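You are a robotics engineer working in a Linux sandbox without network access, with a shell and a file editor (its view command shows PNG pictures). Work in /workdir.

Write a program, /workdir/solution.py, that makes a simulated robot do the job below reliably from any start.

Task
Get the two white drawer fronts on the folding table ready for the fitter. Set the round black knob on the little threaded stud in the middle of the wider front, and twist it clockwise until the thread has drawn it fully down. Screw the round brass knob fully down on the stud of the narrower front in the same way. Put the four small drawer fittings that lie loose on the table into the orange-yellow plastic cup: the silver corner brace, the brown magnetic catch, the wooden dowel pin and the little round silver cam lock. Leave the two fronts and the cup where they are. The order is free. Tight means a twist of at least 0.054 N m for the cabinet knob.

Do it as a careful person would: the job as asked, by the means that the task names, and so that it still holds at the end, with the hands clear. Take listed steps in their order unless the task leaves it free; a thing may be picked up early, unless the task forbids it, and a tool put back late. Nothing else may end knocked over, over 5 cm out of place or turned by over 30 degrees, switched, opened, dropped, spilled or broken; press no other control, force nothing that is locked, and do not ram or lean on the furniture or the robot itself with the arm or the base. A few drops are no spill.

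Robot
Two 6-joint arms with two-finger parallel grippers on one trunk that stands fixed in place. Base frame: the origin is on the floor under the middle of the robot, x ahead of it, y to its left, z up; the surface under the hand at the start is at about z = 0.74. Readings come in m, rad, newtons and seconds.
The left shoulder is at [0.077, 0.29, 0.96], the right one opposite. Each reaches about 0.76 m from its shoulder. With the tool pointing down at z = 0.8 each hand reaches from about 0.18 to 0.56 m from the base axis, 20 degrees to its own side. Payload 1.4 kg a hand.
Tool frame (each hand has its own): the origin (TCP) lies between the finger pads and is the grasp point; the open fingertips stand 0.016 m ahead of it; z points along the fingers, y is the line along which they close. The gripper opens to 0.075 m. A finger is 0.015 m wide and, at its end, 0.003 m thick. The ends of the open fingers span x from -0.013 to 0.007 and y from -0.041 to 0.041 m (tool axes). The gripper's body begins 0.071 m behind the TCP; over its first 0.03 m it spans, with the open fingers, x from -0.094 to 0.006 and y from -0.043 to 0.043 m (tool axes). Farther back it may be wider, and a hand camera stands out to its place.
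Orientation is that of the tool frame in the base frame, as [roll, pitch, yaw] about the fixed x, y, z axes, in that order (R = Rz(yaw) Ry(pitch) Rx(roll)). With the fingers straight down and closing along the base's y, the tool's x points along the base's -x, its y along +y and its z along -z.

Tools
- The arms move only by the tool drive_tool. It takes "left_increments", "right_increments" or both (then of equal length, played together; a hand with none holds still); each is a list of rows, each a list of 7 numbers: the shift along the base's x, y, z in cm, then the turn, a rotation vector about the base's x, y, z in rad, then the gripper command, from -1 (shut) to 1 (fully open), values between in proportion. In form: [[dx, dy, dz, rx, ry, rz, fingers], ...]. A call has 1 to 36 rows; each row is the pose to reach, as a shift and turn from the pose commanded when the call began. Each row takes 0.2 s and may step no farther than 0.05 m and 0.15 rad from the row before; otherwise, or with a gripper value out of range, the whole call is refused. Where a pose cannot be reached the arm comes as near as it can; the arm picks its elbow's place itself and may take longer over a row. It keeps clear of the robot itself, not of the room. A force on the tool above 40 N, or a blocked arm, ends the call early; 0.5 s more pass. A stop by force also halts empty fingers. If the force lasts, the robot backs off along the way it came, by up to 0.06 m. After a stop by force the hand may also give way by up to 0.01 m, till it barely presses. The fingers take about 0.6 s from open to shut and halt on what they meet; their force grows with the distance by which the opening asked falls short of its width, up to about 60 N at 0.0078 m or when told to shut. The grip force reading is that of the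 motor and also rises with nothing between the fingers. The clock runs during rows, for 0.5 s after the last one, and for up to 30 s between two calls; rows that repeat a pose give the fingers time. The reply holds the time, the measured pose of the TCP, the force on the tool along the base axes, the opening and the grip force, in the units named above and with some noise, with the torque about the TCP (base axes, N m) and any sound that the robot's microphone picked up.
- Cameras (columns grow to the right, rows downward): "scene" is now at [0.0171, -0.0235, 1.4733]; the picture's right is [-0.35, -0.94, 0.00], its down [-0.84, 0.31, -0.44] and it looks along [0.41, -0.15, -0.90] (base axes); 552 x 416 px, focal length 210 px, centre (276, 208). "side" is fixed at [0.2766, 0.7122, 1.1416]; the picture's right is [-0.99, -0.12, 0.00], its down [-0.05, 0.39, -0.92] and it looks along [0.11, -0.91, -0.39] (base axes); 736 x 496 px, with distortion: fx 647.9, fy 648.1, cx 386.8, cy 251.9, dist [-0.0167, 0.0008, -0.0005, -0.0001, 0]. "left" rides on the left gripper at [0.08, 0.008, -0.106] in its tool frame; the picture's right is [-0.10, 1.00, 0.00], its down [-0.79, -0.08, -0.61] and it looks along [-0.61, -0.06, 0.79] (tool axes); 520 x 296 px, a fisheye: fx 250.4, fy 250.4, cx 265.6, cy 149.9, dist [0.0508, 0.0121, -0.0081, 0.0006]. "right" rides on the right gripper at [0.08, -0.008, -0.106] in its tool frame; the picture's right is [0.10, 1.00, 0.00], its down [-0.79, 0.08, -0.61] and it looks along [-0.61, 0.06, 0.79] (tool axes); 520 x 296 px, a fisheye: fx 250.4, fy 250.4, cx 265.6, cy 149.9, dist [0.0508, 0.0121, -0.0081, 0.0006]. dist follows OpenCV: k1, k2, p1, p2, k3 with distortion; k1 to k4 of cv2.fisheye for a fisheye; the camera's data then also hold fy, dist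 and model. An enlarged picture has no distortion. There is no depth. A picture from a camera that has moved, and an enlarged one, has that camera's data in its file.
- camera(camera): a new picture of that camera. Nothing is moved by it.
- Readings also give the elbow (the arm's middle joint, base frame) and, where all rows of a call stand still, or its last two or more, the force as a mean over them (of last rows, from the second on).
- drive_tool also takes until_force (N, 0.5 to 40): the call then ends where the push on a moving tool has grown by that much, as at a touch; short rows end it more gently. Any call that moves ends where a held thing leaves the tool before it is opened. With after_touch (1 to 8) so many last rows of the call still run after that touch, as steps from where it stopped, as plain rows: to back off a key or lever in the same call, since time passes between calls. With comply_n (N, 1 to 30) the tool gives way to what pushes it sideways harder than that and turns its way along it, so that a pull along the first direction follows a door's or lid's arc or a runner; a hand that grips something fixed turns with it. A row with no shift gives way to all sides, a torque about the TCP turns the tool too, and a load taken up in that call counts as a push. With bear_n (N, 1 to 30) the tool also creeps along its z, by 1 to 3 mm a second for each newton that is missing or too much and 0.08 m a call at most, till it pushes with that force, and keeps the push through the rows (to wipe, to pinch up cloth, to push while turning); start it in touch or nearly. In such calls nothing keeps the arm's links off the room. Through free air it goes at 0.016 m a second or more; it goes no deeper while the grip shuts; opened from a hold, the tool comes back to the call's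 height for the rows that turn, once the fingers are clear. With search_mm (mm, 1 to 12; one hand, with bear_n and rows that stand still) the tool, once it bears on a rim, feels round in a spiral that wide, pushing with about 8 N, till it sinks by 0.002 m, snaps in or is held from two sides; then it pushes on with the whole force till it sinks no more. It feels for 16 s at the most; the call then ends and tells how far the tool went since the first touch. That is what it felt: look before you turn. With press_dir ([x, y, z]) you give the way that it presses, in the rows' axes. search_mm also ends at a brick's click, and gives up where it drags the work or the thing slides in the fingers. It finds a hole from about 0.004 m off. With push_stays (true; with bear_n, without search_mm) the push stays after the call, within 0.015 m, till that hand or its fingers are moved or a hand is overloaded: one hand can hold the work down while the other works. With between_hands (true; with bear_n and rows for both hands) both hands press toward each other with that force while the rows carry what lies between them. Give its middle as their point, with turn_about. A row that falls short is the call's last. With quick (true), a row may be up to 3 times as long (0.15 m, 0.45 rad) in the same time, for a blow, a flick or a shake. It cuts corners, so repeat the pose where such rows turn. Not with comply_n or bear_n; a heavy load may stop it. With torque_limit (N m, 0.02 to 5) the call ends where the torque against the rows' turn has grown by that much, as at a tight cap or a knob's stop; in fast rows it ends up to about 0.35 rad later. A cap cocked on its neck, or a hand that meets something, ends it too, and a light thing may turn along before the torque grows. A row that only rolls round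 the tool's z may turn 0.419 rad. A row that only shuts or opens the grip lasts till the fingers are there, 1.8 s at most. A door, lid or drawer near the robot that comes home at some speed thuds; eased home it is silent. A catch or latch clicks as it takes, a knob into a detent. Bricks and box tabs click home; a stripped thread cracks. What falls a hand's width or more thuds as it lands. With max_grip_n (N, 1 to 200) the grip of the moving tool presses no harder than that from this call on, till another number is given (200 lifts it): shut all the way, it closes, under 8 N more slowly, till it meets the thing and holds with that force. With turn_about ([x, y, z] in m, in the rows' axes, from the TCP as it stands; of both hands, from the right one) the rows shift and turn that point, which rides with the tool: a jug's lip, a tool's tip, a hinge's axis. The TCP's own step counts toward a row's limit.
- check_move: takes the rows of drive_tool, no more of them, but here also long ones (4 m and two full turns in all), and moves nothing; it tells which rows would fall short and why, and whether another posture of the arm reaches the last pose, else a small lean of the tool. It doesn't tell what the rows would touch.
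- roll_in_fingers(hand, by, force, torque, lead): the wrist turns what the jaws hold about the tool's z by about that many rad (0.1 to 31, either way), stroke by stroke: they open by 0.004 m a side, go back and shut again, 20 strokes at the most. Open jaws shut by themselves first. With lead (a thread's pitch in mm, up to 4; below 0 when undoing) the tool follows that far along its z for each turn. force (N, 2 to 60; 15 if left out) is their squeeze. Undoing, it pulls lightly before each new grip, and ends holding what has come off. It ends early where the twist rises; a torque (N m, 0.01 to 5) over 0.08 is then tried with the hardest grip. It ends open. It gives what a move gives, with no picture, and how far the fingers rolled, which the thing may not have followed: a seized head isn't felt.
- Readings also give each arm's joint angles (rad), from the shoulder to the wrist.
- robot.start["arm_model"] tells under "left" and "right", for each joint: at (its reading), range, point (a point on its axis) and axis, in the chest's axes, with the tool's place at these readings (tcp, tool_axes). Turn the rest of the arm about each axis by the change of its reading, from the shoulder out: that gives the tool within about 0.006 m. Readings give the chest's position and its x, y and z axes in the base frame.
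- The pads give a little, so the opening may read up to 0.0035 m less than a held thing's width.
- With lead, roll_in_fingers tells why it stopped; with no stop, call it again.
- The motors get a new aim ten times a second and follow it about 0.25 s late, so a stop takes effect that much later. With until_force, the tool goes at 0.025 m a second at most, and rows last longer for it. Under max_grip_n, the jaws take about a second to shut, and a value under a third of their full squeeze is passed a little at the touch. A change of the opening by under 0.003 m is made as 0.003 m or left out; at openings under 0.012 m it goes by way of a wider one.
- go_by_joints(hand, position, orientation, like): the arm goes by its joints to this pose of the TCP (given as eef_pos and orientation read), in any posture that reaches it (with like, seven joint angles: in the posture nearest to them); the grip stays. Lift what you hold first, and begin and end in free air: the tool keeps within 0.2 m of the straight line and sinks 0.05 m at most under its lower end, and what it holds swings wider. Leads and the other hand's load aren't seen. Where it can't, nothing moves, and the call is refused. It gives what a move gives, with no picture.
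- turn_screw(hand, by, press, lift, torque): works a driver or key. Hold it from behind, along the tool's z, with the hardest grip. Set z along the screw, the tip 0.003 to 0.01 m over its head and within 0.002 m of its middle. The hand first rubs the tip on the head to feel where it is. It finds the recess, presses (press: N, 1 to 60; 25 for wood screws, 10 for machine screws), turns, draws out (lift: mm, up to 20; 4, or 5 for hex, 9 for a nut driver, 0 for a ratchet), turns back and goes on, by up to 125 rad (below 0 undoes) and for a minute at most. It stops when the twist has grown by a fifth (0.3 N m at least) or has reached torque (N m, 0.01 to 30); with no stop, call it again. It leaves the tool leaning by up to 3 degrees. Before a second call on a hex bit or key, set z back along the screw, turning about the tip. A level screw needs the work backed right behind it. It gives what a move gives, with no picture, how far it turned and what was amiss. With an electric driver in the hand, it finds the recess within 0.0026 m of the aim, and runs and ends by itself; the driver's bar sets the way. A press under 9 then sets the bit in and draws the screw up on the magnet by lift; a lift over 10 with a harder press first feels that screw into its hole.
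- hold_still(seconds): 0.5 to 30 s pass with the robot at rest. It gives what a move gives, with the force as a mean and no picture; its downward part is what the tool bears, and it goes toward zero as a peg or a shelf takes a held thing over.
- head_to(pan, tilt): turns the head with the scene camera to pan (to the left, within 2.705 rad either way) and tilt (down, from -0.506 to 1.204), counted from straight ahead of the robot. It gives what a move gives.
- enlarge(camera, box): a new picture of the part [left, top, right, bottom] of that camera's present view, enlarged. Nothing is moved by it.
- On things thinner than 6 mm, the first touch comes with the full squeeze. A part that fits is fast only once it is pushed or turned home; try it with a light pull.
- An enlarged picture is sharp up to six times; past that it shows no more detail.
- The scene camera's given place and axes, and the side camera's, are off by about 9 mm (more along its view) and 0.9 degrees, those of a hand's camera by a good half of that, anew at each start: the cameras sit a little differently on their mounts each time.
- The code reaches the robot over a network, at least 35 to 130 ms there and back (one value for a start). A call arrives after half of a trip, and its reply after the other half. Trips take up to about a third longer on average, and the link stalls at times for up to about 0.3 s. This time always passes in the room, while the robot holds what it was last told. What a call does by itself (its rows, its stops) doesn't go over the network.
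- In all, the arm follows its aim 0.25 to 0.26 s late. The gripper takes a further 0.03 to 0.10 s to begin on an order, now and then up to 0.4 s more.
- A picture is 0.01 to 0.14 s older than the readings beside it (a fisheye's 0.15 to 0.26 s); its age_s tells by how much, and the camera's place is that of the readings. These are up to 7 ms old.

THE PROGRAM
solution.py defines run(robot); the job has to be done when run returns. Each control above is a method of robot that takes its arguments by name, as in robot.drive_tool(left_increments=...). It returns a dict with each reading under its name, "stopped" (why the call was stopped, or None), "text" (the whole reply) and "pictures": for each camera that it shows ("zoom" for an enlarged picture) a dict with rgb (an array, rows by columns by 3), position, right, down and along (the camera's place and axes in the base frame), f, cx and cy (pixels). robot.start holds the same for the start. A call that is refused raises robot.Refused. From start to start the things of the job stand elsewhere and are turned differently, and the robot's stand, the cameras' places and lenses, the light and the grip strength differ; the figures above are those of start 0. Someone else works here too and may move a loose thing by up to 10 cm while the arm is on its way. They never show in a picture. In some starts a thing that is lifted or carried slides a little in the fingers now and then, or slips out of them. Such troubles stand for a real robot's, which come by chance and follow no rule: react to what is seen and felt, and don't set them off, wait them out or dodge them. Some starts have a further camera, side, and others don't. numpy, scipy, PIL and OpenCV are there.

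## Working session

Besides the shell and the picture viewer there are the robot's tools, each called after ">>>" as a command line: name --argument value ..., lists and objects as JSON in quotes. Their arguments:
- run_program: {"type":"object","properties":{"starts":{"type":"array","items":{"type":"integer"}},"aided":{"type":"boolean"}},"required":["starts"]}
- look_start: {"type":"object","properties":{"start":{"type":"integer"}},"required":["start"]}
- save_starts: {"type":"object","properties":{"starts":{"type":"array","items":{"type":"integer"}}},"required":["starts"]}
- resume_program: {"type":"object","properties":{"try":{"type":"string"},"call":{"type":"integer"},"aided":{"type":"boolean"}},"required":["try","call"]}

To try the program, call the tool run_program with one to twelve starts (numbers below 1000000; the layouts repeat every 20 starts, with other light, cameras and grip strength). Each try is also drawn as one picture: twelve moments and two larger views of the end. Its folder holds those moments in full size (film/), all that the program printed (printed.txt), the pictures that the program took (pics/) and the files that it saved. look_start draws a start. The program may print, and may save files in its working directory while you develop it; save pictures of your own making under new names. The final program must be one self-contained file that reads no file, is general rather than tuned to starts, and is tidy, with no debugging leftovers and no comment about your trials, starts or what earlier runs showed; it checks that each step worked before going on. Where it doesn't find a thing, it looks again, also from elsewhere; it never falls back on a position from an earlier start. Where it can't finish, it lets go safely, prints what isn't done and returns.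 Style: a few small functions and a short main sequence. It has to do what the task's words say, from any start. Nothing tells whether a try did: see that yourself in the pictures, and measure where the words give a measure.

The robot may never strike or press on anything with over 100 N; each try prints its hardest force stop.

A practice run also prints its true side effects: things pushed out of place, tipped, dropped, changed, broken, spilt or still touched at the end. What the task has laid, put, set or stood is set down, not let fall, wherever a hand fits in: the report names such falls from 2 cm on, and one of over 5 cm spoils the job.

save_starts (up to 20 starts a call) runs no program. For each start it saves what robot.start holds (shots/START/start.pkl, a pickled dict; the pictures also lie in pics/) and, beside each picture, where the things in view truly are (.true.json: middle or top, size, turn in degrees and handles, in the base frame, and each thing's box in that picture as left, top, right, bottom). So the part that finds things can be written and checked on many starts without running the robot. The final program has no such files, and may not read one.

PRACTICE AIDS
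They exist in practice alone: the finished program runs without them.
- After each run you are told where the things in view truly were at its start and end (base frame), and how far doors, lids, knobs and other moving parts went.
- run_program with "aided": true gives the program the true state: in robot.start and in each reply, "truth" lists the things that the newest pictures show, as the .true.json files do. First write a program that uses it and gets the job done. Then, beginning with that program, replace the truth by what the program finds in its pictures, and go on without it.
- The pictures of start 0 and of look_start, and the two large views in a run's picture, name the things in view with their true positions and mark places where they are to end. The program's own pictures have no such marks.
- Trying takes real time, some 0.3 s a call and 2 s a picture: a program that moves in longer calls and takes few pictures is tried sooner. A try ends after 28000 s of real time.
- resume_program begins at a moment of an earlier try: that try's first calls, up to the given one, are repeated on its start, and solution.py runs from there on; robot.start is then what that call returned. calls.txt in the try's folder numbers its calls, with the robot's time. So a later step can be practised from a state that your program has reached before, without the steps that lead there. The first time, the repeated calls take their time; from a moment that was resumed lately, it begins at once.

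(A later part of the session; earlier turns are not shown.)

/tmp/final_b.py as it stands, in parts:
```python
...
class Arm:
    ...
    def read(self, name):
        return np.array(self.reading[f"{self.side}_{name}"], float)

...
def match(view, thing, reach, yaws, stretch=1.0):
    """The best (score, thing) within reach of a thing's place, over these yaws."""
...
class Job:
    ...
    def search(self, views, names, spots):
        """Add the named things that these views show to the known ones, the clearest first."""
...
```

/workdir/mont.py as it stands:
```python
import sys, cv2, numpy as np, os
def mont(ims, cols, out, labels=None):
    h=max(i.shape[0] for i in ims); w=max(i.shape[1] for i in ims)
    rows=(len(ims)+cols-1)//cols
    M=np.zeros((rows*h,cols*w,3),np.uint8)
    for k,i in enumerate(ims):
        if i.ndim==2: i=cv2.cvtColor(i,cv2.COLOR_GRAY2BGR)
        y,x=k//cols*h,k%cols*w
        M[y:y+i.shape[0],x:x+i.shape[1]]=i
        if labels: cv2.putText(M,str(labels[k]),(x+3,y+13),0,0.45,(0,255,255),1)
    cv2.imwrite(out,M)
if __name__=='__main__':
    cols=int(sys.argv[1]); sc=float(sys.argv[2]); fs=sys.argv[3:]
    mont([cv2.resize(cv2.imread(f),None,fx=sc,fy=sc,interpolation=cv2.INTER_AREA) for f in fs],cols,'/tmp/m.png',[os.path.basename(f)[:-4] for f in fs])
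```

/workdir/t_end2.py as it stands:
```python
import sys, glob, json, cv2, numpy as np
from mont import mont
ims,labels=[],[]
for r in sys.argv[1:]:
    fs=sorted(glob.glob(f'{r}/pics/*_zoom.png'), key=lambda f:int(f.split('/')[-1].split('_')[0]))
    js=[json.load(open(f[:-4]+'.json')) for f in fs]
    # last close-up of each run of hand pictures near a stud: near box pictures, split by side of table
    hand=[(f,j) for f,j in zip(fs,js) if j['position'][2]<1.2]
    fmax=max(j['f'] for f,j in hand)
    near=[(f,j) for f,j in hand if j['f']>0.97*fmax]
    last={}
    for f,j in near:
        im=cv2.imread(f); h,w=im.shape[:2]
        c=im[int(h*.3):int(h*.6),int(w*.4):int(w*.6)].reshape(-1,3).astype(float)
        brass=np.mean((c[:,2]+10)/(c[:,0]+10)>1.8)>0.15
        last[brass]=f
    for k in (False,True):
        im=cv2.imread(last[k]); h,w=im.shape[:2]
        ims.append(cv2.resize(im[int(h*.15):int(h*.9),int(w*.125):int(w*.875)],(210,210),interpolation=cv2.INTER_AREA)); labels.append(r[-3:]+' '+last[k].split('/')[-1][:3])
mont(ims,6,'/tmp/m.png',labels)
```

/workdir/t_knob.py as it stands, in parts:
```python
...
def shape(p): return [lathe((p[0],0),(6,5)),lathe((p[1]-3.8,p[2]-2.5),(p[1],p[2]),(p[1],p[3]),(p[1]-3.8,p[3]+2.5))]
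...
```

View /tmp/m.png

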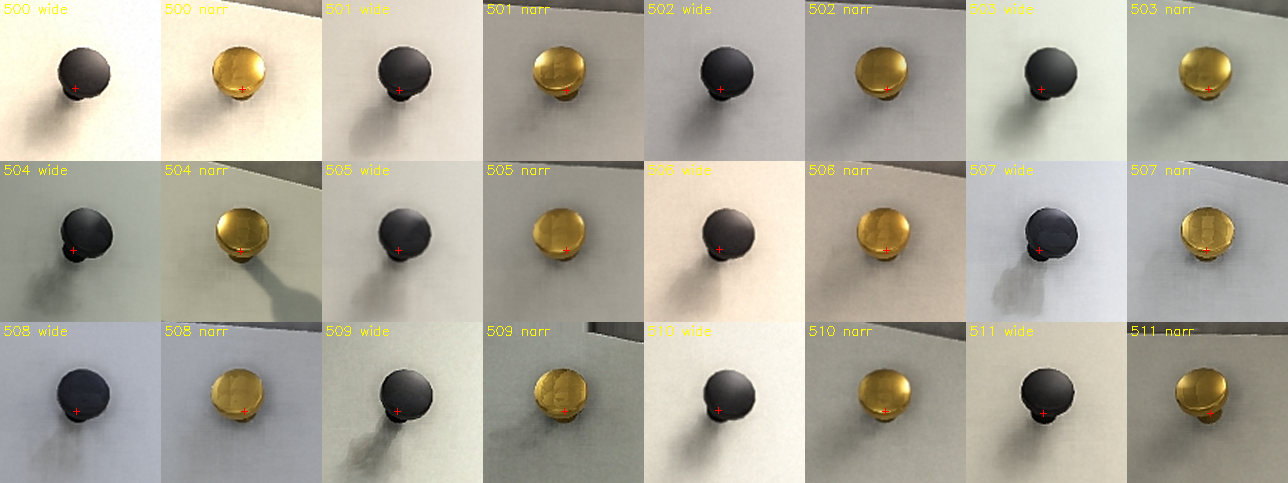

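View /tmp/m2.png

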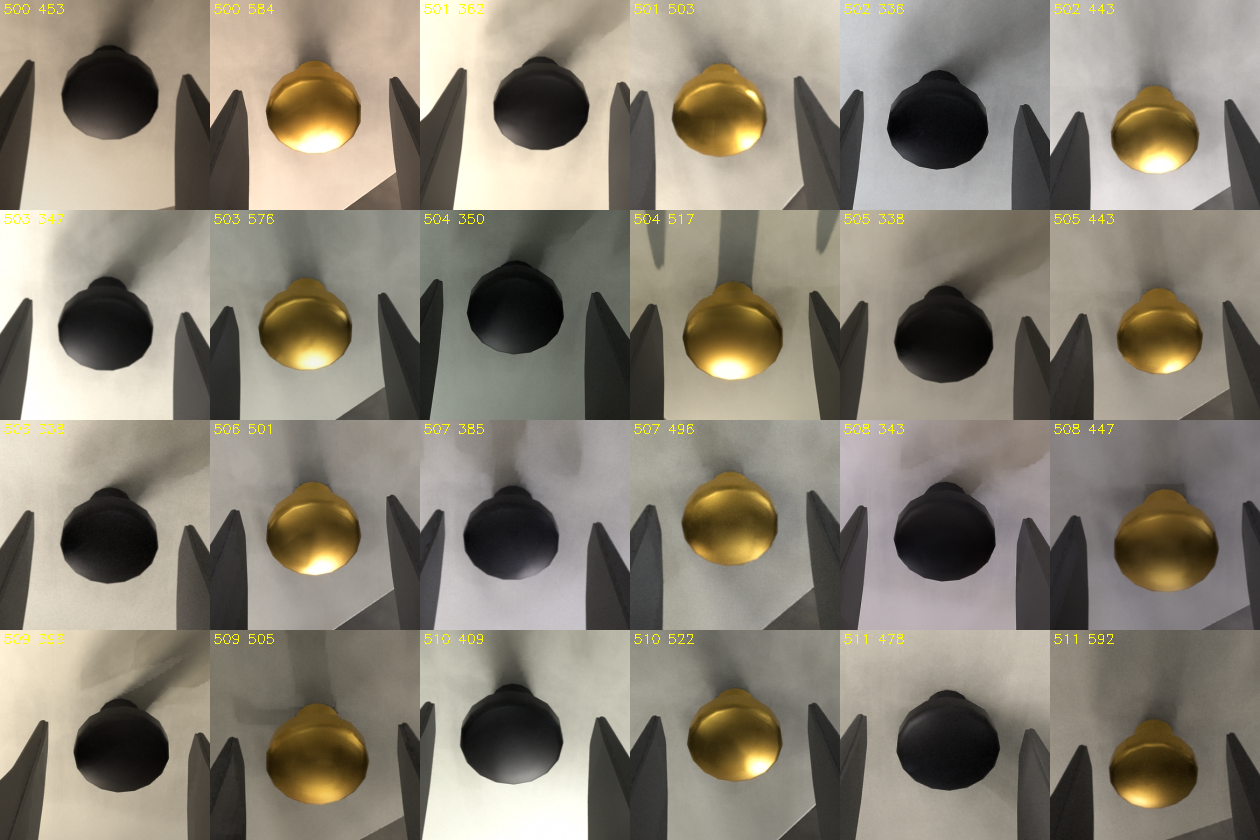

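```bash
cd /workdir && P=runs/038_start506/pics; Q=runs/038_start500/pics; ls $Q/*zoom.png | awk -F/ '{print $NF}' | tr '\n' ' '; echo; sed -n '215,250p' runs/038_start500/calls.txt | tr '\n' ';'; python3 mont.py 4 0.45 $P/344_zoom.png $P/347_zoom.png $P/351_zoom.png $P/357_zoom.png $P/362_zoom.png $P/401_zoom.png $P/404_zoom.png $P/409_zoom.png $P/414_zoom.png $P/419_zoom.png $P/427_zoom.png $P/439_zoom.png
```

```text
005_zoom.png 006_zoom.png 008_zoom.png 009_zoom.png 010_zoom.png 016_zoom.png 019_zoom.png 023_zoom.png 027_zoom.png 031_zoom.png 034_zoom.png 038_zoom.png 043_zoom.png 046_zoom.png 060_zoom.png 087_zoom.png 090_zoom.png 103_zoom.png 129_zoom.png 132_zoom.png 135_zoom.png 139_zoom.png 142_zoom.png 145_zoom.png 149_zoom.png 153_zoom.png 156_zoom.png 170_zoom.png 193_zoom.png 197_zoom.png 209_zoom.png 236_zoom.png 239_zoom.png 246_zoom.png 258_zoom.png 263_zoom.png 269_zoom.png 287_zoom.png 288_zoom.png 289_zoom.png 290_zoom.png 291_zoom.png 296_zoom.png 299_zoom.png 302_zoom.png 305_zoom.png 308_zoom.png 312_zoom.png 315_zoom.png 319_zoom.png 322_zoom.png 327_zoom.png 333_zoom.png 338_zoom.png 343_zoom.png 356_zoom.png 358_zoom.png 374_zoom.png 377_zoom.png 394_zoom.png 396_zoom.png 404_zoom.png 407_zoom.png 411_zoom.png 414_zoom.png 417_zoom.png 420_zoom.png 423_zoom.png 426_zoom.png 429_zoom.png 432_zoom.png 435_zoom.png 438_zoom.png 441_zoom.png 444_zoom.png 447_zoom.png 451_zoom.png 453_zoom.png 460_zoom.png 463_zoom.png 466_zoom.png 469_zoom.png 472_zoom.png 475_zoom.png 479_zoom.png 483_zoom.png 487_zoom.png 498_zoom.png 502_zoom.png 508_zoom.png 519_zoom.png 521_zoom.png 535_zoom.png 537_zoom.png 549_zoom.png 551_zoom.png 559_zoom.png 562_zoom.png 565_zoom.png 568_zoom.png 571_zoom.png 574_zoom.png 577_zoom.png 581_zoom.png 584_zoom.png 588_zoom.png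 589_zoom.png 590_zoom.png 591_zoom.png 592_zoom.png 
215 385.2 s drive_tool;216 387.4 s drive_tool;217 390.2 s drive_tool;218 392.3 s drive_tool;219 396.1 s drive_tool;220 397.2 s hold_still;221 397.3 s enlarge;222 398.9 s drive_tool;223 401.1 s drive_tool;224 403.3 s drive_tool;225 404.4 s hold_still;226 404.5 s enlarge;227 406.1 s drive_tool;228 408.3 s drive_tool;229 410.5 s drive_tool;230 411.6 s hold_still;231 411.7 s enlarge;232 413.6 s drive_tool;233 415.0 s drive_tool;234 416.5 s drive_tool;235 417.9 s drive_tool;236 419.9 s drive_tool;237 423.7 s drive_tool;238 425.6 s drive_tool;239 428.6 s drive_tool;240 430.2 s drive_tool;241 431.4 s drive_tool;242 432.8 s drive_tool;243 434.5 s drive_tool;244 436.3 s drive_tool;245 437.5 s drive_tool;246 441.7 s drive_tool;247 442.8 s head_to;248 442.9 s enlarge;249 448.4 s enlarge;250 448.5 s enlarge;
```

View /tmp/m.png

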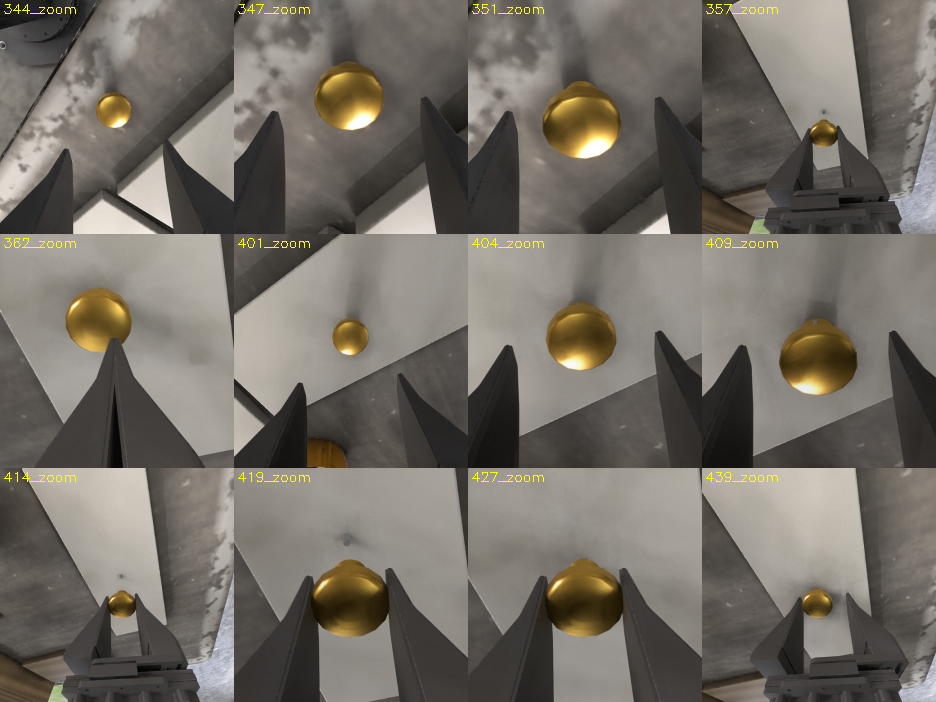

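```bash
cd /workdir && Q=runs/038_start500/pics; R=runs/038_start504/pics; sed -n '385,410p' runs/038_start504/calls.txt | tr '\n' ';'; ls $R/*zoom.png | awk -F/ '{print $NF}' | tail -42 | tr '\n' ' '; python3 mont.py 4 0.55 $Q/246_zoom.png $Q/258_zoom.png $Q/263_zoom.png $Q/269_zoom.png $Q/327_zoom.png $Q/333_zoom.png $Q/338_zoom.png $Q/343_zoom.png
```

```text
385 715.9 s hold_still;386 716.0 s enlarge;387 717.2 s drive_tool;388 719.4 s drive_tool;389 721.5 s drive_tool;390 723.7 s drive_tool;391 725.8 s drive_tool;392 728.0 s drive_tool;393 730.4 s drive_tool;394 731.5 s drive_tool;395 740.5 s drive_tool;396 741.5 s hold_still;397 741.6 s enlarge;398 742.7 s drive_tool;399 743.8 s hold_still;400 743.8 s enlarge;401 745.0 s drive_tool;402 746.0 s hold_still;403 746.1 s enlarge;404 747.6 s drive_tool;405 749.6 s drive_tool;406 755.2 s drive_tool;407 756.6 s drive_tool;408 757.6 s head_to;409 757.6 s enlarge;410 763.4 s enlarge;348_zoom.png 350_zoom.png 356_zoom.png 359_zoom.png 365_zoom.png 374_zoom.png 379_zoom.png 387_zoom.png 397_zoom.png 399_zoom.png 416_zoom.png 418_zoom.png 432_zoom.png 434_zoom.png 445_zoom.png 448_zoom.png 451_zoom.png 458_zoom.png 459_zoom.png 460_zoom.png 461_zoom.png 462_zoom.png 467_zoom.png 470_zoom.png 473_zoom.png 476_zoom.png 479_zoom.png 482_zoom.png 489_zoom.png 491_zoom.png 499_zoom.png 502_zoom.png 505_zoom.png 508_zoom.png 511_zoom.png 515_zoom.png 517_zoom.png 521_zoom.png 522_zoom.png 523_zoom.png 524_zoom.png 525_zoom.png 
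```

View /tmp/m.png

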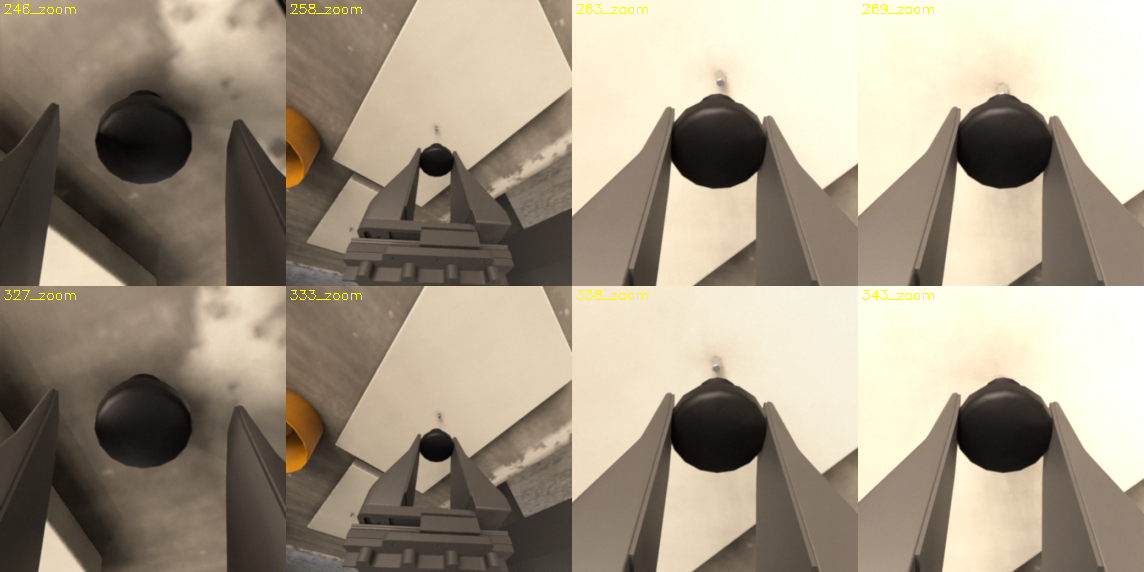

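```bash
cd /workdir && cat > t_rel.py <<'E'
import glob,re,ast,numpy as np
rows=[]
for d in sorted(glob.glob('runs/0[1-3][0-9]_start*')):
    if int(d[5:8])<16: continue
    try: L=open(d+'/dev.txt').read().split('\n')
    except: continue
    name=rel=None
    for i,l in enumerate(L):
        m=re.match(r'== (\w+( lock| knob)?)',l)
        if m: name=m.group(1)
        m=re.match(r'  release lean ([\d.]+) low ([\d.]+).*room ([\d.]+)',l)
        if m: rel=tuple(map(float,m.groups()))
        if rel and re.match(r'   # \d+ \[',l) and 'in cup' in L[i-1]:
            T=ast.literal_eval(l[l.index('['):]); key={'dowel':'dowel','cam lock':'cam','catch':'magn','brace':'corner'}[name]
            t=[x for x in T if x[0].startswith(key)]
            if t: rows.append((t[0][4]-.744,t[0][1][2]-.744,d[5:],name,rel,t[0][3]))
            rel=None
rows.sort(reverse=True)
for r in rows[:24]: print(f'{r[0]*1000:.0f} mid {r[1]*1000:.0f}',*r[2:])
h=np.array([r[0] for r in rows]); print(len(h),np.percentile(h,[50,75,90,99])*1000)
E
python3 t_rel.py
```

```text
41 mid 49 018_start131 brace (56.0, 34.0, 3.2) 172
37 mid 51 020_start171 brace (56.0, 34.0, 8.9) 26
35 mid 49 034_start211 catch (56.0, 34.0, 8.4) 20
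35 mid 49 016_start91 brace (56.0, 34.0, 6.8) 25
33 mid 46 021_start192 brace (56.0, 34.0, 6.7) 20
32 mid 47 017_start111 brace (60.0, 34.0, 2.9) 35
32 mid 44 020_start167 brace (20.0, 8.0, 10.6) 17
32 mid 42 034_start212 brace (56.0, 34.0, 7.9) 13
31 mid 43 025_start212 brace (56.0, 29.0, 2.8) 30
30 mid 42 021_start191 catch (56.0, 34.0, 9.6) 15
29 mid 42 034_start211 brace (56.0, 34.0, 5.9) 20
29 mid 42 019_start152 catch (56.0, 34.0, 9.8) 15
28 mid 43 021_start191 brace (56.0, 34.0, 6.5) 26
28 mid 42 019_start152 brace (56.0, 34.0, 6.8) 25
28 mid 42 018_start131 catch (60.0, 34.0, 3.2) 32
28 mid 41 017_start111 catch (56.0, 34.0, 7.9) 16
28 mid 40 025_start212 catch (56.0, 34.0, 6.5) 16
28 mid 39 025_start204 cam lock (56.0, 34.0, 8.2) 30
28 mid 38 020_start164 cam lock (56.0, 34.0, 8.7) 66
27 mid 40 016_start81 brace (44.0, 29.0, 11.0) 24
26 mid 36 025_start214 cam lock (56.0, 34.0, 6.8) 30
26 mid 35 034_start201 brace (44.0, 23.0, 8.5) 9
26 mid 33 037_start413 dowel (48.0, 29.0, 9.0) 7
25 mid 39 025_start201 brace (44.0, 29.0, 8.0) 25
326 [12.  19.  24.  34.5]
```

```bash
cd /workdir && cmp solution.py /tmp/final_b.py
```

```text
(no output)
```

>>> run_program --starts '[512,513,514,515,516,517,518,519,531,532,536,539]'

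```text
start 512: the program ran to its end; ended at 985 s after 524 calls; force stops 0; side effects: corner brace was let fall 3 cm into its place; picture: runs/039_start512/film.png
truly, at the start (base frame, m): deep drawer front middle [0.51, -0.11, 0.749], turned 90.0 degrees; small drawer front middle [0.5, 0.19, 0.749], turned 90.0 degrees; corner brace middle [0.64, -0.15, 0.746], turned 0.0 degrees; parts cup middle [0.66, 0.04, 0.77], turned 0.0 degrees; magnetic catch middle [0.64, -0.08, 0.746], turned 0.0 degrees; dowel pin middle [0.63, 0.16, 0.745], turned 0.0 degrees; cam lock middle [0.63, 0.23, 0.746], turned 0.0 degrees; cabinet knob middle [0.37, 0.13, 0.754], turned 0.0 degrees; cabinet knob middle [0.37, -0.05, 0.754], turned 0.0 degrees
truly, at the end (base frame, m): deep drawer front middle [0.51, -0.111, 0.749], turned 89.0 degrees; small drawer front middle [0.499, 0.193, 0.749], turned 87.0 degrees; corner brace middle [0.683, 0.04, 0.763], turned 30.0 degrees; parts cup middle [0.665, 0.034, 0.77], turned -1.0 degrees; magnetic catch middle [0.674, 0.043, 0.75], turned 36.0 degrees; dowel pin middle [0.688, 0.022, 0.748], turned 60.0 degrees; cam lock middle [0.676, 0.025, 0.75], turned 141.0 degrees; cabinet knob middle [0.499, 0.193, 0.774], turned 116.0 degrees
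truly, parts that move: middle nail slides from 0 (shut) to 26 (open) mm: 0 at the start, 0 to 0 on the way, 0 at the end; heat pump remote power button slides from 0 (shut) to 3 (open) mm: -0 at the start, -0 to -0 on the way, -0 at the end; heat pump remote warmer button slides from 0 (shut) to 3 (open) mm: -0 at the start, -0 to -0 on the way, -0 at the end; heat pump remote cooler button slides from 0 (shut) to 3 (open) mm: -0 at the start, -0 to -0 on the way, -0 at the end; left nail slides from 0 (shut) to 26 (open) mm: 0 at the start, 0 to 0 on the way, 0 at the end
dowel: the dowel is not where it was
dowel: there is no clear way to it
dowel: there is no clear way to it
Done.

start 513: the program ran to its end; ended at 781 s after 417 calls; force stops 0; side effects: none; picture: runs/039_start513/film.png
truly, at the start (base frame, m): deep drawer front middle [0.46, -0.21, 0.749], turned 90.0 degrees; small drawer front middle [0.45, 0.09, 0.749], turned 90.0 degrees; corner brace middle [0.59, -0.25, 0.746], turned 0.0 degrees; parts cup middle [0.61, -0.06, 0.77], turned 0.0 degrees; magnetic catch middle [0.59, -0.18, 0.746], turned 0.0 degrees; dowel pin middle [0.58, 0.06, 0.745], turned 0.0 degrees; cam lock middle [0.58, 0.13, 0.746], turned 0.0 degrees; cabinet knob middle [0.32, -0.15, 0.754], turned 0.0 degrees; cabinet knob middle [0.32, 0.03, 0.754], turned 0.0 degrees
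truly, at the end (base frame, m): deep drawer front middle [0.457, -0.206, 0.749], turned 87.0 degrees; small drawer front middle [0.448, 0.098, 0.749], turned 88.0 degrees; corner brace middle [0.626, -0.049, 0.762], turned 21.0 degrees; parts cup middle [0.611, -0.06, 0.77], turned 0.0 degrees; magnetic catch middle [0.594, -0.061, 0.757], turned 18.0 degrees; dowel pin middle [0.626, -0.066, 0.749], turned -27.0 degrees; cam lock middle [0.621, -0.077, 0.752], turned -38.0 degrees; cabinet knob middle [0.457, -0.206, 0.774], turned 84.0 degrees
truly, parts that move: heat pump remote warmer button slides from 0 (shut) to 3 (open) mm: -0 at the start, -0 to -0 on the way, -0 at the end; heat pump remote power button slides from 0 (shut) to 3 (open) mm: -0 at the start, -0 to -0 on the way, -0 at the end
Done.

start 514: the program ran to its end; ended at 1026 s after 552 calls; force stops 0; side effects: cam lock was let fall 3 cm into its place; picture: runs/039_start514/film.png
truly, at the start (base frame, m): deep drawer front middle [0.46, -0.26, 0.749], turned 90.0 degrees; small drawer front middle [0.45, 0.04, 0.749], turned 90.0 degrees; corner brace middle [0.59, -0.3, 0.746], turned 0.0 degrees; parts cup middle [0.61, -0.11, 0.77], turned 0.0 degrees; magnetic catch middle [0.59, -0.23, 0.746], turned 0.0 degrees; dowel pin middle [0.58, 0.01, 0.745], turned 0.0 degrees; cam lock middle [0.58, 0.08, 0.746], turned 0.0 degrees; cabinet knob middle [0.32, -0.2, 0.754], turned 0.0 degrees; cabinet knob middle [0.32, -0.02, 0.754], turned 0.0 degrees
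truly, at the end (base frame, m): deep drawer front middle [0.461, -0.26, 0.749], turned 90.0 degrees; small drawer front middle [0.455, 0.043, 0.749], turned 88.0 degrees; corner brace middle [0.619, -0.105, 0.762], turned -8.0 degrees; parts cup middle [0.61, -0.11, 0.77], turned 0.0 degrees; magnetic catch middle [0.61, -0.09, 0.75], turned -8.0 degrees; dowel pin middle [0.609, -0.114, 0.749], turned 13.0 degrees; cam lock middle [0.623, -0.123, 0.75], turned -14.0 degrees; cabinet knob middle [0.461, -0.26, 0.774], turned 87.0 degrees
truly, parts that move: middle nail slides from 0 (shut) to 26 (open) mm: 0 at the start, 0 to 0 on the way, 0 at the end; heat pump remote power button slides from 0 (shut) to 3 (open) mm: -0 at the start, -0 to -0 on the way, -0 at the end; heat pump remote warmer button slides from 0 (shut) to 3 (open) mm: -0 at the start, -0 to -0 on the way, -0 at the end; heat pump remote cooler button slides from 0 (shut) to 3 (open) mm: -0 at the start, -0 to -0 on the way, -0 at the end; left nail slides from 0 (shut) to 26 (open) mm: 0 at the start, 0 to 0 on the way, 0 at the end
brass knob: the hand has touched nothing
Done.

start 515: the program ran to its end; ended at 784 s after 427 calls; force stops 0; side effects: none; picture: runs/039_start515/film.png
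truly, at the start (base frame, m): deep drawer front middle [0.46, -0.16, 0.749], turned 90.0 degrees; small drawer front middle [0.45, 0.14, 0.749], turned 90.0 degrees; corner brace middle [0.59, -0.2, 0.746], turned 0.0 degrees; parts cup middle [0.61, -0.01, 0.77], turned 0.0 degrees; magnetic catch middle [0.59, -0.13, 0.746], turned 0.0 degrees; dowel pin middle [0.58, 0.11, 0.745], turned 0.0 degrees; cam lock middle [0.58, 0.18, 0.746], turned 0.0 degrees; cabinet knob middle [0.32, 0.08, 0.754], turned 0.0 degrees; cabinet knob middle [0.32, -0.1, 0.754], turned 0.0 degrees
truly, at the end (base frame, m): deep drawer front middle [0.46, -0.159, 0.749], turned 88.0 degrees; small drawer front middle [0.445, 0.143, 0.749], turned 88.0 degrees; corner brace middle [0.617, -0.009, 0.761], turned 43.0 degrees; parts cup middle [0.613, -0.009, 0.77], turned 0.0 degrees; magnetic catch middle [0.614, 0.011, 0.75], turned -11.0 degrees; dowel pin middle [0.628, -0.017, 0.749], turned -36.0 degrees; cam lock middle [0.628, -0.02, 0.76], turned -21.0 degrees; cabinet knob middle [0.46, -0.159, 0.774], turned 82.0 degrees; cabinet knob middle [0.445, 0.143, 0.774], turned 119.0 degrees; sash brush middle [0.541, -0.7, 0.748], turned 0.0 degrees
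truly, parts that move: left nail slides from 0 (shut) to 26 (open) mm: 0 at the start, 0 to 0 on the way, 0 at the end; heat pump remote power button slides from 0 (shut) to 3 (open) mm: -0 at the start, -0 to -0 on the way, -0 at the end; heat pump remote warmer button slides from 0 (shut) to 3 (open) mm: -0 at the start, -0 to -0 on the way, -0 at the end; heat pump remote cooler button slides from 0 (shut) to 3 (open) mm: -0 at the start, -0 to -0 on the way, -0 at the end
Done.

start 516: the program ran to its end; ended at 773 s after 414 calls; force stops 0; side effects: none; picture: runs/039_start516/film.png
truly, at the start (base frame, m): deep drawer front middle [0.36, -0.26, 0.749], turned 90.0 degrees; small drawer front middle [0.35, 0.04, 0.749], turned 90.0 degrees; corner brace middle [0.49, -0.3, 0.746], turned 0.0 degrees; parts cup middle [0.51, -0.11, 0.77], turned 0.0 degrees; magnetic catch middle [0.49, -0.23, 0.746], turned 0.0 degrees; dowel pin middle [0.48, 0.01, 0.745], turned 0.0 degrees; cam lock middle [0.48, 0.08, 0.746], turned 0.0 degrees; cabinet knob middle [0.22, -0.02, 0.754], turned 0.0 degrees; cabinet knob middle [0.22, -0.2, 0.754], turned 0.0 degrees
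truly, at the end (base frame, m): deep drawer front middle [0.362, -0.26, 0.749], turned 89.0 degrees; small drawer front middle [0.355, 0.046, 0.749], turned 86.0 degrees; corner brace middle [0.524, -0.097, 0.76], turned 31.0 degrees; parts cup middle [0.511, -0.111, 0.77], turned 0.0 degrees; magnetic catch middle [0.502, -0.118, 0.75], turned 29.0 degrees; dowel pin middle [0.513, -0.137, 0.749], turned 0.0 degrees; cam lock middle [0.524, -0.137, 0.76], turned 31.0 degrees; cabinet knob middle [0.362, -0.26, 0.774], turned 60.0 degrees; claw hammer middle [0.57, -0.516, 0.754], turned 12.0 degrees; sash brush middle [0.441, -0.8, 0.748], turned 0.0 degrees
truly, parts that move: heat pump remote power button slides from 0 (shut) to 3 (open) mm: -0 at the start, -0 to -0 on the way, -0 at the end; heat pump remote warmer button slides from 0 (shut) to 3 (open) mm: -0 at the start, -0 to -0 on the way, -0 at the end; heat pump remote cooler button slides from 0 (shut) to 3 (open) mm: -0 at the start, -0 to -0 on the way, -0 at the end
Done.

start 517: the program ran to its end; ended at 796 s after 422 calls; force stops 0; side effects: none; picture: runs/039_start517/film.png
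truly, at the start (base frame, m): deep drawer front middle [0.46, -0.21, 0.749], turned 90.0 degrees; small drawer front middle [0.45, 0.09, 0.749], turned 90.0 degrees; corner brace middle [0.59, -0.25, 0.746], turned 0.0 degrees; parts cup middle [0.61, -0.06, 0.77], turned 0.0 degrees; magnetic catch middle [0.59, -0.18, 0.746], turned 0.0 degrees; dowel pin middle [0.58, 0.06, 0.745], turned 0.0 degrees; cam lock middle [0.58, 0.13, 0.746], turned 0.0 degrees; cabinet knob middle [0.32, 0.03, 0.754], turned 0.0 degrees; cabinet knob middle [0.32, -0.15, 0.754], turned 0.0 degrees
truly, at the end (base frame, m): deep drawer front middle [0.463, -0.205, 0.749], turned 87.0 degrees; small drawer front middle [0.463, 0.091, 0.749], turned 84.0 degrees; corner brace middle [0.613, -0.043, 0.75], turned 25.0 degrees; parts cup middle [0.612, -0.061, 0.77], turned 0.0 degrees; magnetic catch middle [0.625, -0.059, 0.75], turned 33.0 degrees; dowel pin middle [0.623, -0.084, 0.749], turned 30.0 degrees; cam lock middle [0.585, -0.05, 0.751], turned -48.0 degrees; cabinet knob middle [0.463, -0.205, 0.774], turned 83.0 degrees
truly, parts that move: middle nail slides from 0 (shut) to 26 (open) mm: 0 at the start, 0 to 0 on the way, 0 at the end; heat pump remote warmer button slides from 0 (shut) to 3 (open) mm: -0 at the start, -0 to -0 on the way, -0 at the end; left nail slides from 0 (shut) to 26 (open) mm: 0 at the start, 0 to 0 on the way, 0 at the end; heat pump remote power button slides from 0 (shut) to 3 (open) mm: -0 at the start, -0 to -0 on the way, -0 at the end
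Done.

start 518: the program ran to its end; ended at 1102 s after 579 calls; force stops 0; side effects: none; picture: runs/039_start518/film.png
truly, at the start (base frame, m): deep drawer front middle [0.41, -0.16, 0.749], turned 90.0 degrees; small drawer front middle [0.4, 0.14, 0.749], turned 90.0 degrees; corner brace middle [0.54, -0.2, 0.746], turned 0.0 degrees; parts cup middle [0.56, -0.01, 0.77], turned 0.0 degrees; magnetic catch middle [0.54, -0.13, 0.746], turned 0.0 degrees; dowel pin middle [0.53, 0.11, 0.745], turned 0.0 degrees; cam lock middle [0.53, 0.18, 0.746], turned 0.0 degrees; cabinet knob middle [0.27, 0.08, 0.754], turned 0.0 degrees; cabinet knob middle [0.27, -0.1, 0.754], turned 0.0 degrees; sash brush middle [0.491, -0.7, 0.748], turned 0.0 degrees
truly, at the end (base frame, m): deep drawer front middle [0.412, -0.155, 0.749], turned 88.0 degrees; small drawer front middle [0.403, 0.142, 0.749], turned 88.0 degrees; corner brace middle [0.574, 0.003, 0.763], turned 31.0 degrees; parts cup middle [0.561, -0.01, 0.77], turned 0.0 degrees; magnetic catch middle [0.556, 0.003, 0.75], turned 2.0 degrees; dowel pin middle [0.548, -0.021, 0.749], turned -31.0 degrees; cam lock middle [0.578, -0.028, 0.752], turned 58.0 degrees; cabinet knob middle [0.412, -0.155, 0.774], turned -125.0 degrees; cabinet knob middle [0.403, 0.142, 0.774], turned 120.0 degrees; sash brush middle [0.491, -0.7, 0.748], turned 0.0 degrees; claw hammer middle [0.62, -0.416, 0.754], turned 12.0 degrees
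truly, parts that move: heat pump remote power button slides from 0 (shut) to 3 (open) mm: -0 at the start, -0 to -0 on the way, -0 at the end; heat pump remote warmer button slides from 0 (shut) to 3 (open) mm: -0 at the start, -0 to -0 on the way, -0 at the end; heat pump remote cooler button slides from 0 (shut) to 3 (open) mm: -0 at the start, -0 to -0 on the way, -0 at the end; left nail slides from 0 (shut) to 26 (open) mm: 0 at the start, 0 to 0 on the way, 0 at the end
black knob: stopped in row 7 (right hand): the held thing left the tool; the commanded pose is now the measured one
black knob: stopped in row 5 (left hand): the held thing left the tool; the commanded pose is now the measured one
Done.

start 519: the program ran to its end; ended at 880 s after 454 calls; force stops 0; side effects: none; picture: runs/039_start519/film.png
truly, at the start (base frame, m): deep drawer front middle [0.36, -0.26, 0.749], turned 90.0 degrees; small drawer front middle [0.35, 0.04, 0.749], turned 90.0 degrees; corner brace middle [0.49, -0.3, 0.746], turned 0.0 degrees; parts cup middle [0.51, -0.11, 0.77], turned 0.0 degrees; magnetic catch middle [0.49, -0.23, 0.746], turned 0.0 degrees; dowel pin middle [0.48, 0.01, 0.745], turned 0.0 degrees; cam lock middle [0.48, 0.08, 0.746], turned 0.0 degrees; cabinet knob middle [0.22, -0.02, 0.754], turned 0.0 degrees; cabinet knob middle [0.22, -0.2, 0.754], turned 0.0 degrees
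truly, at the end (base frame, m): deep drawer front middle [0.36, -0.258, 0.749], turned 88.0 degrees; small drawer front middle [0.355, 0.042, 0.749], turned 87.0 degrees; corner brace middle [0.515, -0.093, 0.75], turned 7.0 degrees; parts cup middle [0.511, -0.111, 0.77], turned 0.0 degrees; magnetic catch middle [0.507, -0.117, 0.76], turned 21.0 degrees; dowel pin middle [0.51, -0.113, 0.749], turned 24.0 degrees; cam lock middle [0.531, -0.128, 0.75], turned -15.0 degrees; cabinet knob middle [0.36, -0.258, 0.774], turned 61.0 degrees; claw hammer middle [0.57, -0.516, 0.754], turned 12.0 degrees; oak tread sample middle [0.6, 0.28, 0.75], turned 3.0 degrees
truly, parts that move: heat pump remote power button slides from 0 (shut) to 3 (open) mm: -0 at the start, -0 to -0 on the way, -0 at the end; heat pump remote cooler button slides from 0 (shut) to 3 (open) mm: -0 at the start, -0 to -0 on the way, -0 at the end
dowel: the dowel is not where it was
Done.

start 531: the program ran to its end; ended at 1006 s after 578 calls; force stops 0; side effects: corner brace was let fall 3 cm into its place; magnetic catch was let fall 3 cm into its place; picture: runs/039_start531/film.png
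truly, at the start (base frame, m): deep drawer front middle [0.51, -0.11, 0.749], turned 90.0 degrees; small drawer front middle [0.5, 0.19, 0.749], turned 90.0 degrees; corner brace middle [0.64, -0.15, 0.746], turned 0.0 degrees; parts cup middle [0.66, 0.04, 0.77], turned 0.0 degrees; magnetic catch middle [0.64, -0.08, 0.746], turned 0.0 degrees; dowel pin middle [0.63, 0.16, 0.745], turned 0.0 degrees; cam lock middle [0.63, 0.23, 0.746], turned 0.0 degrees; cabinet knob middle [0.37, 0.13, 0.754], turned 0.0 degrees; cabinet knob middle [0.37, -0.05, 0.754], turned 0.0 degrees
truly, at the end (base frame, m): deep drawer front middle [0.505, -0.111, 0.749], turned 88.0 degrees; small drawer front middle [0.492, 0.194, 0.749], turned 85.0 degrees; corner brace middle [0.671, 0.056, 0.762], turned 42.0 degrees; parts cup middle [0.661, 0.04, 0.77], turned 0.0 degrees; magnetic catch middle [0.657, 0.028, 0.75], turned 89.0 degrees; dowel pin middle [0.666, 0.063, 0.749], turned -20.0 degrees; cam lock middle [0.688, 0.027, 0.75], turned -13.0 degrees; cabinet knob middle [0.492, 0.194, 0.774], turned 113.0 degrees
truly, parts that move: middle nail slides from 0 (shut) to 26 (open) mm: 0 at the start, 0 to 0 on the way, 0 at the end; heat pump remote power button slides from 0 (shut) to 3 (open) mm: -0 at the start, -0 to -0 on the way, -0 at the end; heat pump remote warmer button slides from 0 (shut) to 3 (open) mm: -0 at the start, -0 to -0 on the way, -0 at the end; heat pump remote cooler button slides from 0 (shut) to 3 (open) mm: -0 at the start, -0 to -0 on the way, -0 at the end
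Done.

start 532: the program ran to its end; ended at 808 s after 420 calls; force stops 0; side effects: corner brace was let fall 3 cm into its place; magnetic catch was let fall 3 cm into its place; picture: runs/039_start532/film.png
truly, at the start (base frame, m): deep drawer front middle [0.51, -0.11, 0.749], turned 90.0 degrees; small drawer front middle [0.5, 0.19, 0.749], turned 90.0 degrees; corner brace middle [0.64, -0.15, 0.746], turned 0.0 degrees; parts cup middle [0.66, 0.04, 0.77], turned 0.0 degrees; magnetic catch middle [0.64, -0.08, 0.746], turned 0.0 degrees; dowel pin middle [0.63, 0.16, 0.745], turned 0.0 degrees; cam lock middle [0.63, 0.23, 0.746], turned 0.0 degrees; cabinet knob middle [0.37, 0.13, 0.754], turned 0.0 degrees; cabinet knob middle [0.37, -0.05, 0.754], turned 0.0 degrees
truly, at the end (base frame, m): deep drawer front middle [0.504, -0.11, 0.749], turned 87.0 degrees; small drawer front middle [0.499, 0.191, 0.749], turned 88.0 degrees; corner brace middle [0.676, 0.043, 0.754], turned 29.0 degrees; parts cup middle [0.66, 0.04, 0.77], turned 0.0 degrees; magnetic catch middle [0.657, 0.056, 0.75], turned 23.0 degrees; dowel pin middle [0.663, 0.017, 0.748], turned -9.0 degrees; cam lock middle [0.688, 0.029, 0.751], turned 88.0 degrees; cabinet knob middle [0.499, 0.191, 0.774], turned 115.0 degrees
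truly, parts that move: middle nail slides from 0 (shut) to 26 (open) mm: 0 at the start, 0 to 0 on the way, 0 at the end; left nail slides from 0 (shut) to 26 (open) mm: 0 at the start, 0 to 0 on the way, 0 at the end; heat pump remote power button slides from 0 (shut) to 3 (open) mm: -0 at the start, -0 to -0 on the way, -0 at the end; heat pump remote warmer button slides from 0 (shut) to 3 (open) mm: -0 at the start, -0 to -0 on the way, -0 at the end; heat pump remote cooler button slides from 0 (shut) to 3 (open) mm: -0 at the start, -0 to -0 on the way, -0 at the end
Done.

start 536: the program ran to its end; ended at 1045 s after 542 calls; force stops 0; side effects: none; picture: runs/039_start536/film.png
truly, at the start (base frame, m): deep drawer front middle [0.36, -0.26, 0.749], turned 90.0 degrees; small drawer front middle [0.35, 0.04, 0.749], turned 90.0 degrees; corner brace middle [0.49, -0.3, 0.746], turned 0.0 degrees; parts cup middle [0.51, -0.11, 0.77], turned 0.0 degrees; magnetic catch middle [0.49, -0.23, 0.746], turned 0.0 degrees; dowel pin middle [0.48, 0.01, 0.745], turned 0.0 degrees; cam lock middle [0.48, 0.08, 0.746], turned 0.0 degrees; cabinet knob middle [0.22, -0.02, 0.754], turned 0.0 degrees; cabinet knob middle [0.22, -0.2, 0.754], turned 0.0 degrees
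truly, at the end (base frame, m): deep drawer front middle [0.359, -0.261, 0.749], turned 88.0 degrees; small drawer front middle [0.349, 0.04, 0.749], turned 86.0 degrees; corner brace middle [0.51, -0.101, 0.763], turned 46.0 degrees; parts cup middle [0.51, -0.11, 0.77], turned 0.0 degrees; magnetic catch middle [0.519, -0.1, 0.75], turned 19.0 degrees; dowel pin middle [0.516, -0.13, 0.749], turned -17.0 degrees; cam lock middle [0.528, -0.131, 0.76], turned 9.0 degrees; cabinet knob middle [0.359, -0.261, 0.774], turned 76.0 degrees; claw hammer middle [0.57, -0.516, 0.754], turned 12.0 degrees; sash brush middle [0.441, -0.8, 0.748], turned 0.0 degrees
truly, parts that move: heat pump remote power button slides from 0 (shut) to 3 (open) mm: -0 at the start, -0 to -0 on the way, -0 at the end; heat pump remote warmer button slides from 0 (shut) to 3 (open) mm: -0 at the start, -0 to -0 on the way, -0 at the end; heat pump remote cooler button slides from 0 (shut) to 3 (open) mm: -0 at the start, -0 to -0 on the way, -0 at the end
cam lock: the cam lock is not where it was
brass knob: the brass knob does not look as it should
Done.

start 539: the program ran to its end; ended at 782 s after 404 calls; force stops 0; side effects: none; picture: runs/039_start539/film.png
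truly, at the start (base frame, m): deep drawer front middle [0.36, -0.26, 0.749], turned 90.0 degrees; small drawer front middle [0.35, 0.04, 0.749], turned 90.0 degrees; corner brace middle [0.49, -0.3, 0.746], turned 0.0 degrees; parts cup middle [0.51, -0.11, 0.77], turned 0.0 degrees; magnetic catch middle [0.49, -0.23, 0.746], turned 0.0 degrees; dowel pin middle [0.48, 0.01, 0.745], turned 0.0 degrees; cam lock middle [0.48, 0.08, 0.746], turned 0.0 degrees; cabinet knob middle [0.22, -0.02, 0.754], turned 0.0 degrees; cabinet knob middle [0.22, -0.2, 0.754], turned 0.0 degrees; claw hammer middle [0.57, -0.516, 0.754], turned 12.0 degrees
truly, at the end (base frame, m): deep drawer front middle [0.363, -0.257, 0.749], turned 88.0 degrees; small drawer front middle [0.357, 0.038, 0.749], turned 83.0 degrees; corner brace middle [0.527, -0.108, 0.752], turned 22.0 degrees; parts cup middle [0.51, -0.109, 0.77], turned 0.0 degrees; magnetic catch middle [0.502, -0.095, 0.756], turned 18.0 degrees; dowel pin middle [0.485, -0.119, 0.749], turned -70.0 degrees; cam lock middle [0.529, -0.133, 0.752], turned 39.0 degrees; cabinet knob middle [0.363, -0.257, 0.774], turned 62.0 degrees; claw hammer middle [0.57, -0.516, 0.754], turned 12.0 degrees
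truly, parts that move: heat pump remote power button slides from 0 (shut) to 3 (open) mm: -0 at the start, -0 to -0 on the way, -0 at the end; heat pump remote warmer button slides from 0 (shut) to 3 (open) mm: -0 at the start, -0 to -0 on the way, -0 at the end
Done.
```

```bash
cd /workdir; grep -l 'touched nothing' runs/*/printed.txt; cat > t_td.py <<'E'
import glob,re,numpy as np
rows=[]
for d in sorted(glob.glob('runs/0[1-3][0-9]_start*')):
    if int(d[5:8])<16: continue
    try: L=open(d+'/dev.txt').read().split('\n')
    except: continue
    for i,l in enumerate(L):
        if l.startswith('  over ') and L[i+1].startswith('  down'):
            j=i+1
            while L[j+1].startswith('  down'): j+=1
            m=re.match(r'  down ([\d.]+) (-?[\d.]+)',L[j]); over=re.search(r'over \[(.*?)\]',l).group(1).split()
            foot=re.findall(r"\('cabine', \[.*?\], -?[\d.]+, \d+, ([\d.]+)\)",l)
            rows.append((float(m.group(2)),float(m.group(1)),d[5:],over,foot,L[j+1][:60]))
rows.sort()
for r in rows[:14]: print(r)
h=np.array([r[0] for r in rows]); print(len(h),h.mean(),h.std(),np.percentile(h,[1,5,25,50,75,95,99]))
E
python3 t_td.py; grep -n head_to runs/039_start514/calls.txt; ls runs/039_start514/pics/*zoom.png | awk -F/ '{print substr($NF,1,3)}' | tr '\n' ' '
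```

```text
runs/011_start50/printed.txt
runs/018_start133/printed.txt
runs/026_start259/printed.txt
runs/038_start500/printed.txt
runs/039_start514/printed.txt
(-6.9, 7.0, '026_start259', ['-0.2', '1.4', '13.3'], ['0.773'], 'TROUBLE brass knob the hand has touched nothing 259')
(-5.2, 7.0, '025_start214', ['0.1', '-1.3', '11.'], ['0.769'], "  pressed # 385 [('small ', [0.448, 0.044, 0.749], 90.0, 0, ")
(-2.6, 7.0, '035_start432', ['0.1', '0.5', '13.8'], ['0.773'], "  pressed # 476 [('small ', [0.501, 0.19, 0.749], 90.0, 0, 0")
(-2.3, 4.0, '019_start145', ['-0.4', '-0.4', '14.5'], ['0.775'], "  pressed # 343 [('small ', [0.4, 0.14, 0.749], 90.0, 0, 0.7")
(-2.1, 4.0, '016_start91', ['-0.2', '0.5', '13.3'], ['0.774'], "  pressed # 940 [('small ', [0.499, 0.189, 0.749], 90.0, 0, ")
(-1.8, 4.0, '017_start106', ['0.7', '-0.4', '13.5'], ['0.774'], "  pressed # 543 [('small ', [0.4, 0.139, 0.749], 90.0, 0, 0.")
(-1.8, 4.0, '018_start139', ['-0.6', '0.1', '12.6'], ['0.772'], "  pressed # 606 [('small ', [0.351, 0.042, 0.749], 90.0, 0, ")
(-1.8, 4.0, '026_start296', ['-0.9', '0.4', '13.8'], ['0.773'], "  pressed # 198 [('small ', [0.349, 0.04, 0.749], 90.0, 0, 0")
(-1.6, 4.0, '016_start87', ['0.4', '-0.1', '14.1'], ['0.774'], "  pressed # 615 [('small ', [0.4, 0.04, 0.749], 90.0, 0, 0.7")
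(-1.5, 4.0, '025_start206', ['-0.2', '0.5', '13.8'], ['0.774'], "  pressed # 368 [('small ', [0.4, 0.14, 0.749], 90.0, 0, 0.7")
(-1.4, 4.0, '021_start196', ['-0.', '-0.5', '13.7'], ['0.774'], "  pressed # 354 [('small ', [0.349, 0.04, 0.749], 90.0, 0, 0")
(-1.3, 4.0, '025_start214', ['0.2', '0.5', '12.3'], ['0.772'], "  pressed # 492 [('small ', [0.448, 0.044, 0.749], 90.0, 0, ")
(-1.1, 4.0, '019_start158', ['1.1', '0.3', '13.6'], ['0.773'], "  pressed # 372 [('small ', [0.4, 0.139, 0.749], 90.0, 0, 0.")
(-1.1, 4.0, '025_start203', ['0.1', '-0.3', '13.1'], ['0.773'], "  pressed # 346 [('small ', [0.399, 0.14, 0.749], 90.0, 0, 0")
151 -0.152317880794702 1.1576886333550496 [-3.9  -1.7  -0.7  -0.2   0.35  1.4   2.4 ]
3:3 8.5 s head_to
388:388 674.4 s head_to
545:545 994.9 s head_to
005 006 008 009 010 015 019 023 027 030 034 038 043 046 064 093 096 099 103 106 110 113 118 121 133 161 164 176 200 203 214 239 242 250 259 263 268 280 282 296 298 313 315 324 327 330 333 336 339 342 345 348 351 354 357 361 364 367 370 373 377 379 386 389 394 405 409 418 435 436 437 438 439 444 447 450 453 456 459 465 468 471 474 477 480 483 489 492 497 505 511 520 530 532 546 548 564 566 573 577 580 583 586 589 593 595 599 600 601 602 603 
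```

```bash
cd /workdir && python3 t_end2.py runs/039_* && cp /tmp/m.png /tmp/m2.png && python3 t_end.py runs/039_* && python3 - <<'E'
import cv2,numpy as np
a,b=cv2.imread('/tmp/m.png'),cv2.imread('/tmp/m2.png'); b=cv2.resize(b,None,fx=a.shape[1]/b.shape[1],fy=a.shape[1]/b.shape[1]); cv2.imwrite('/tmp/m3.png',np.vstack([a,b[:,:a.shape[1]]]))
E
```

```text
(no output)
```

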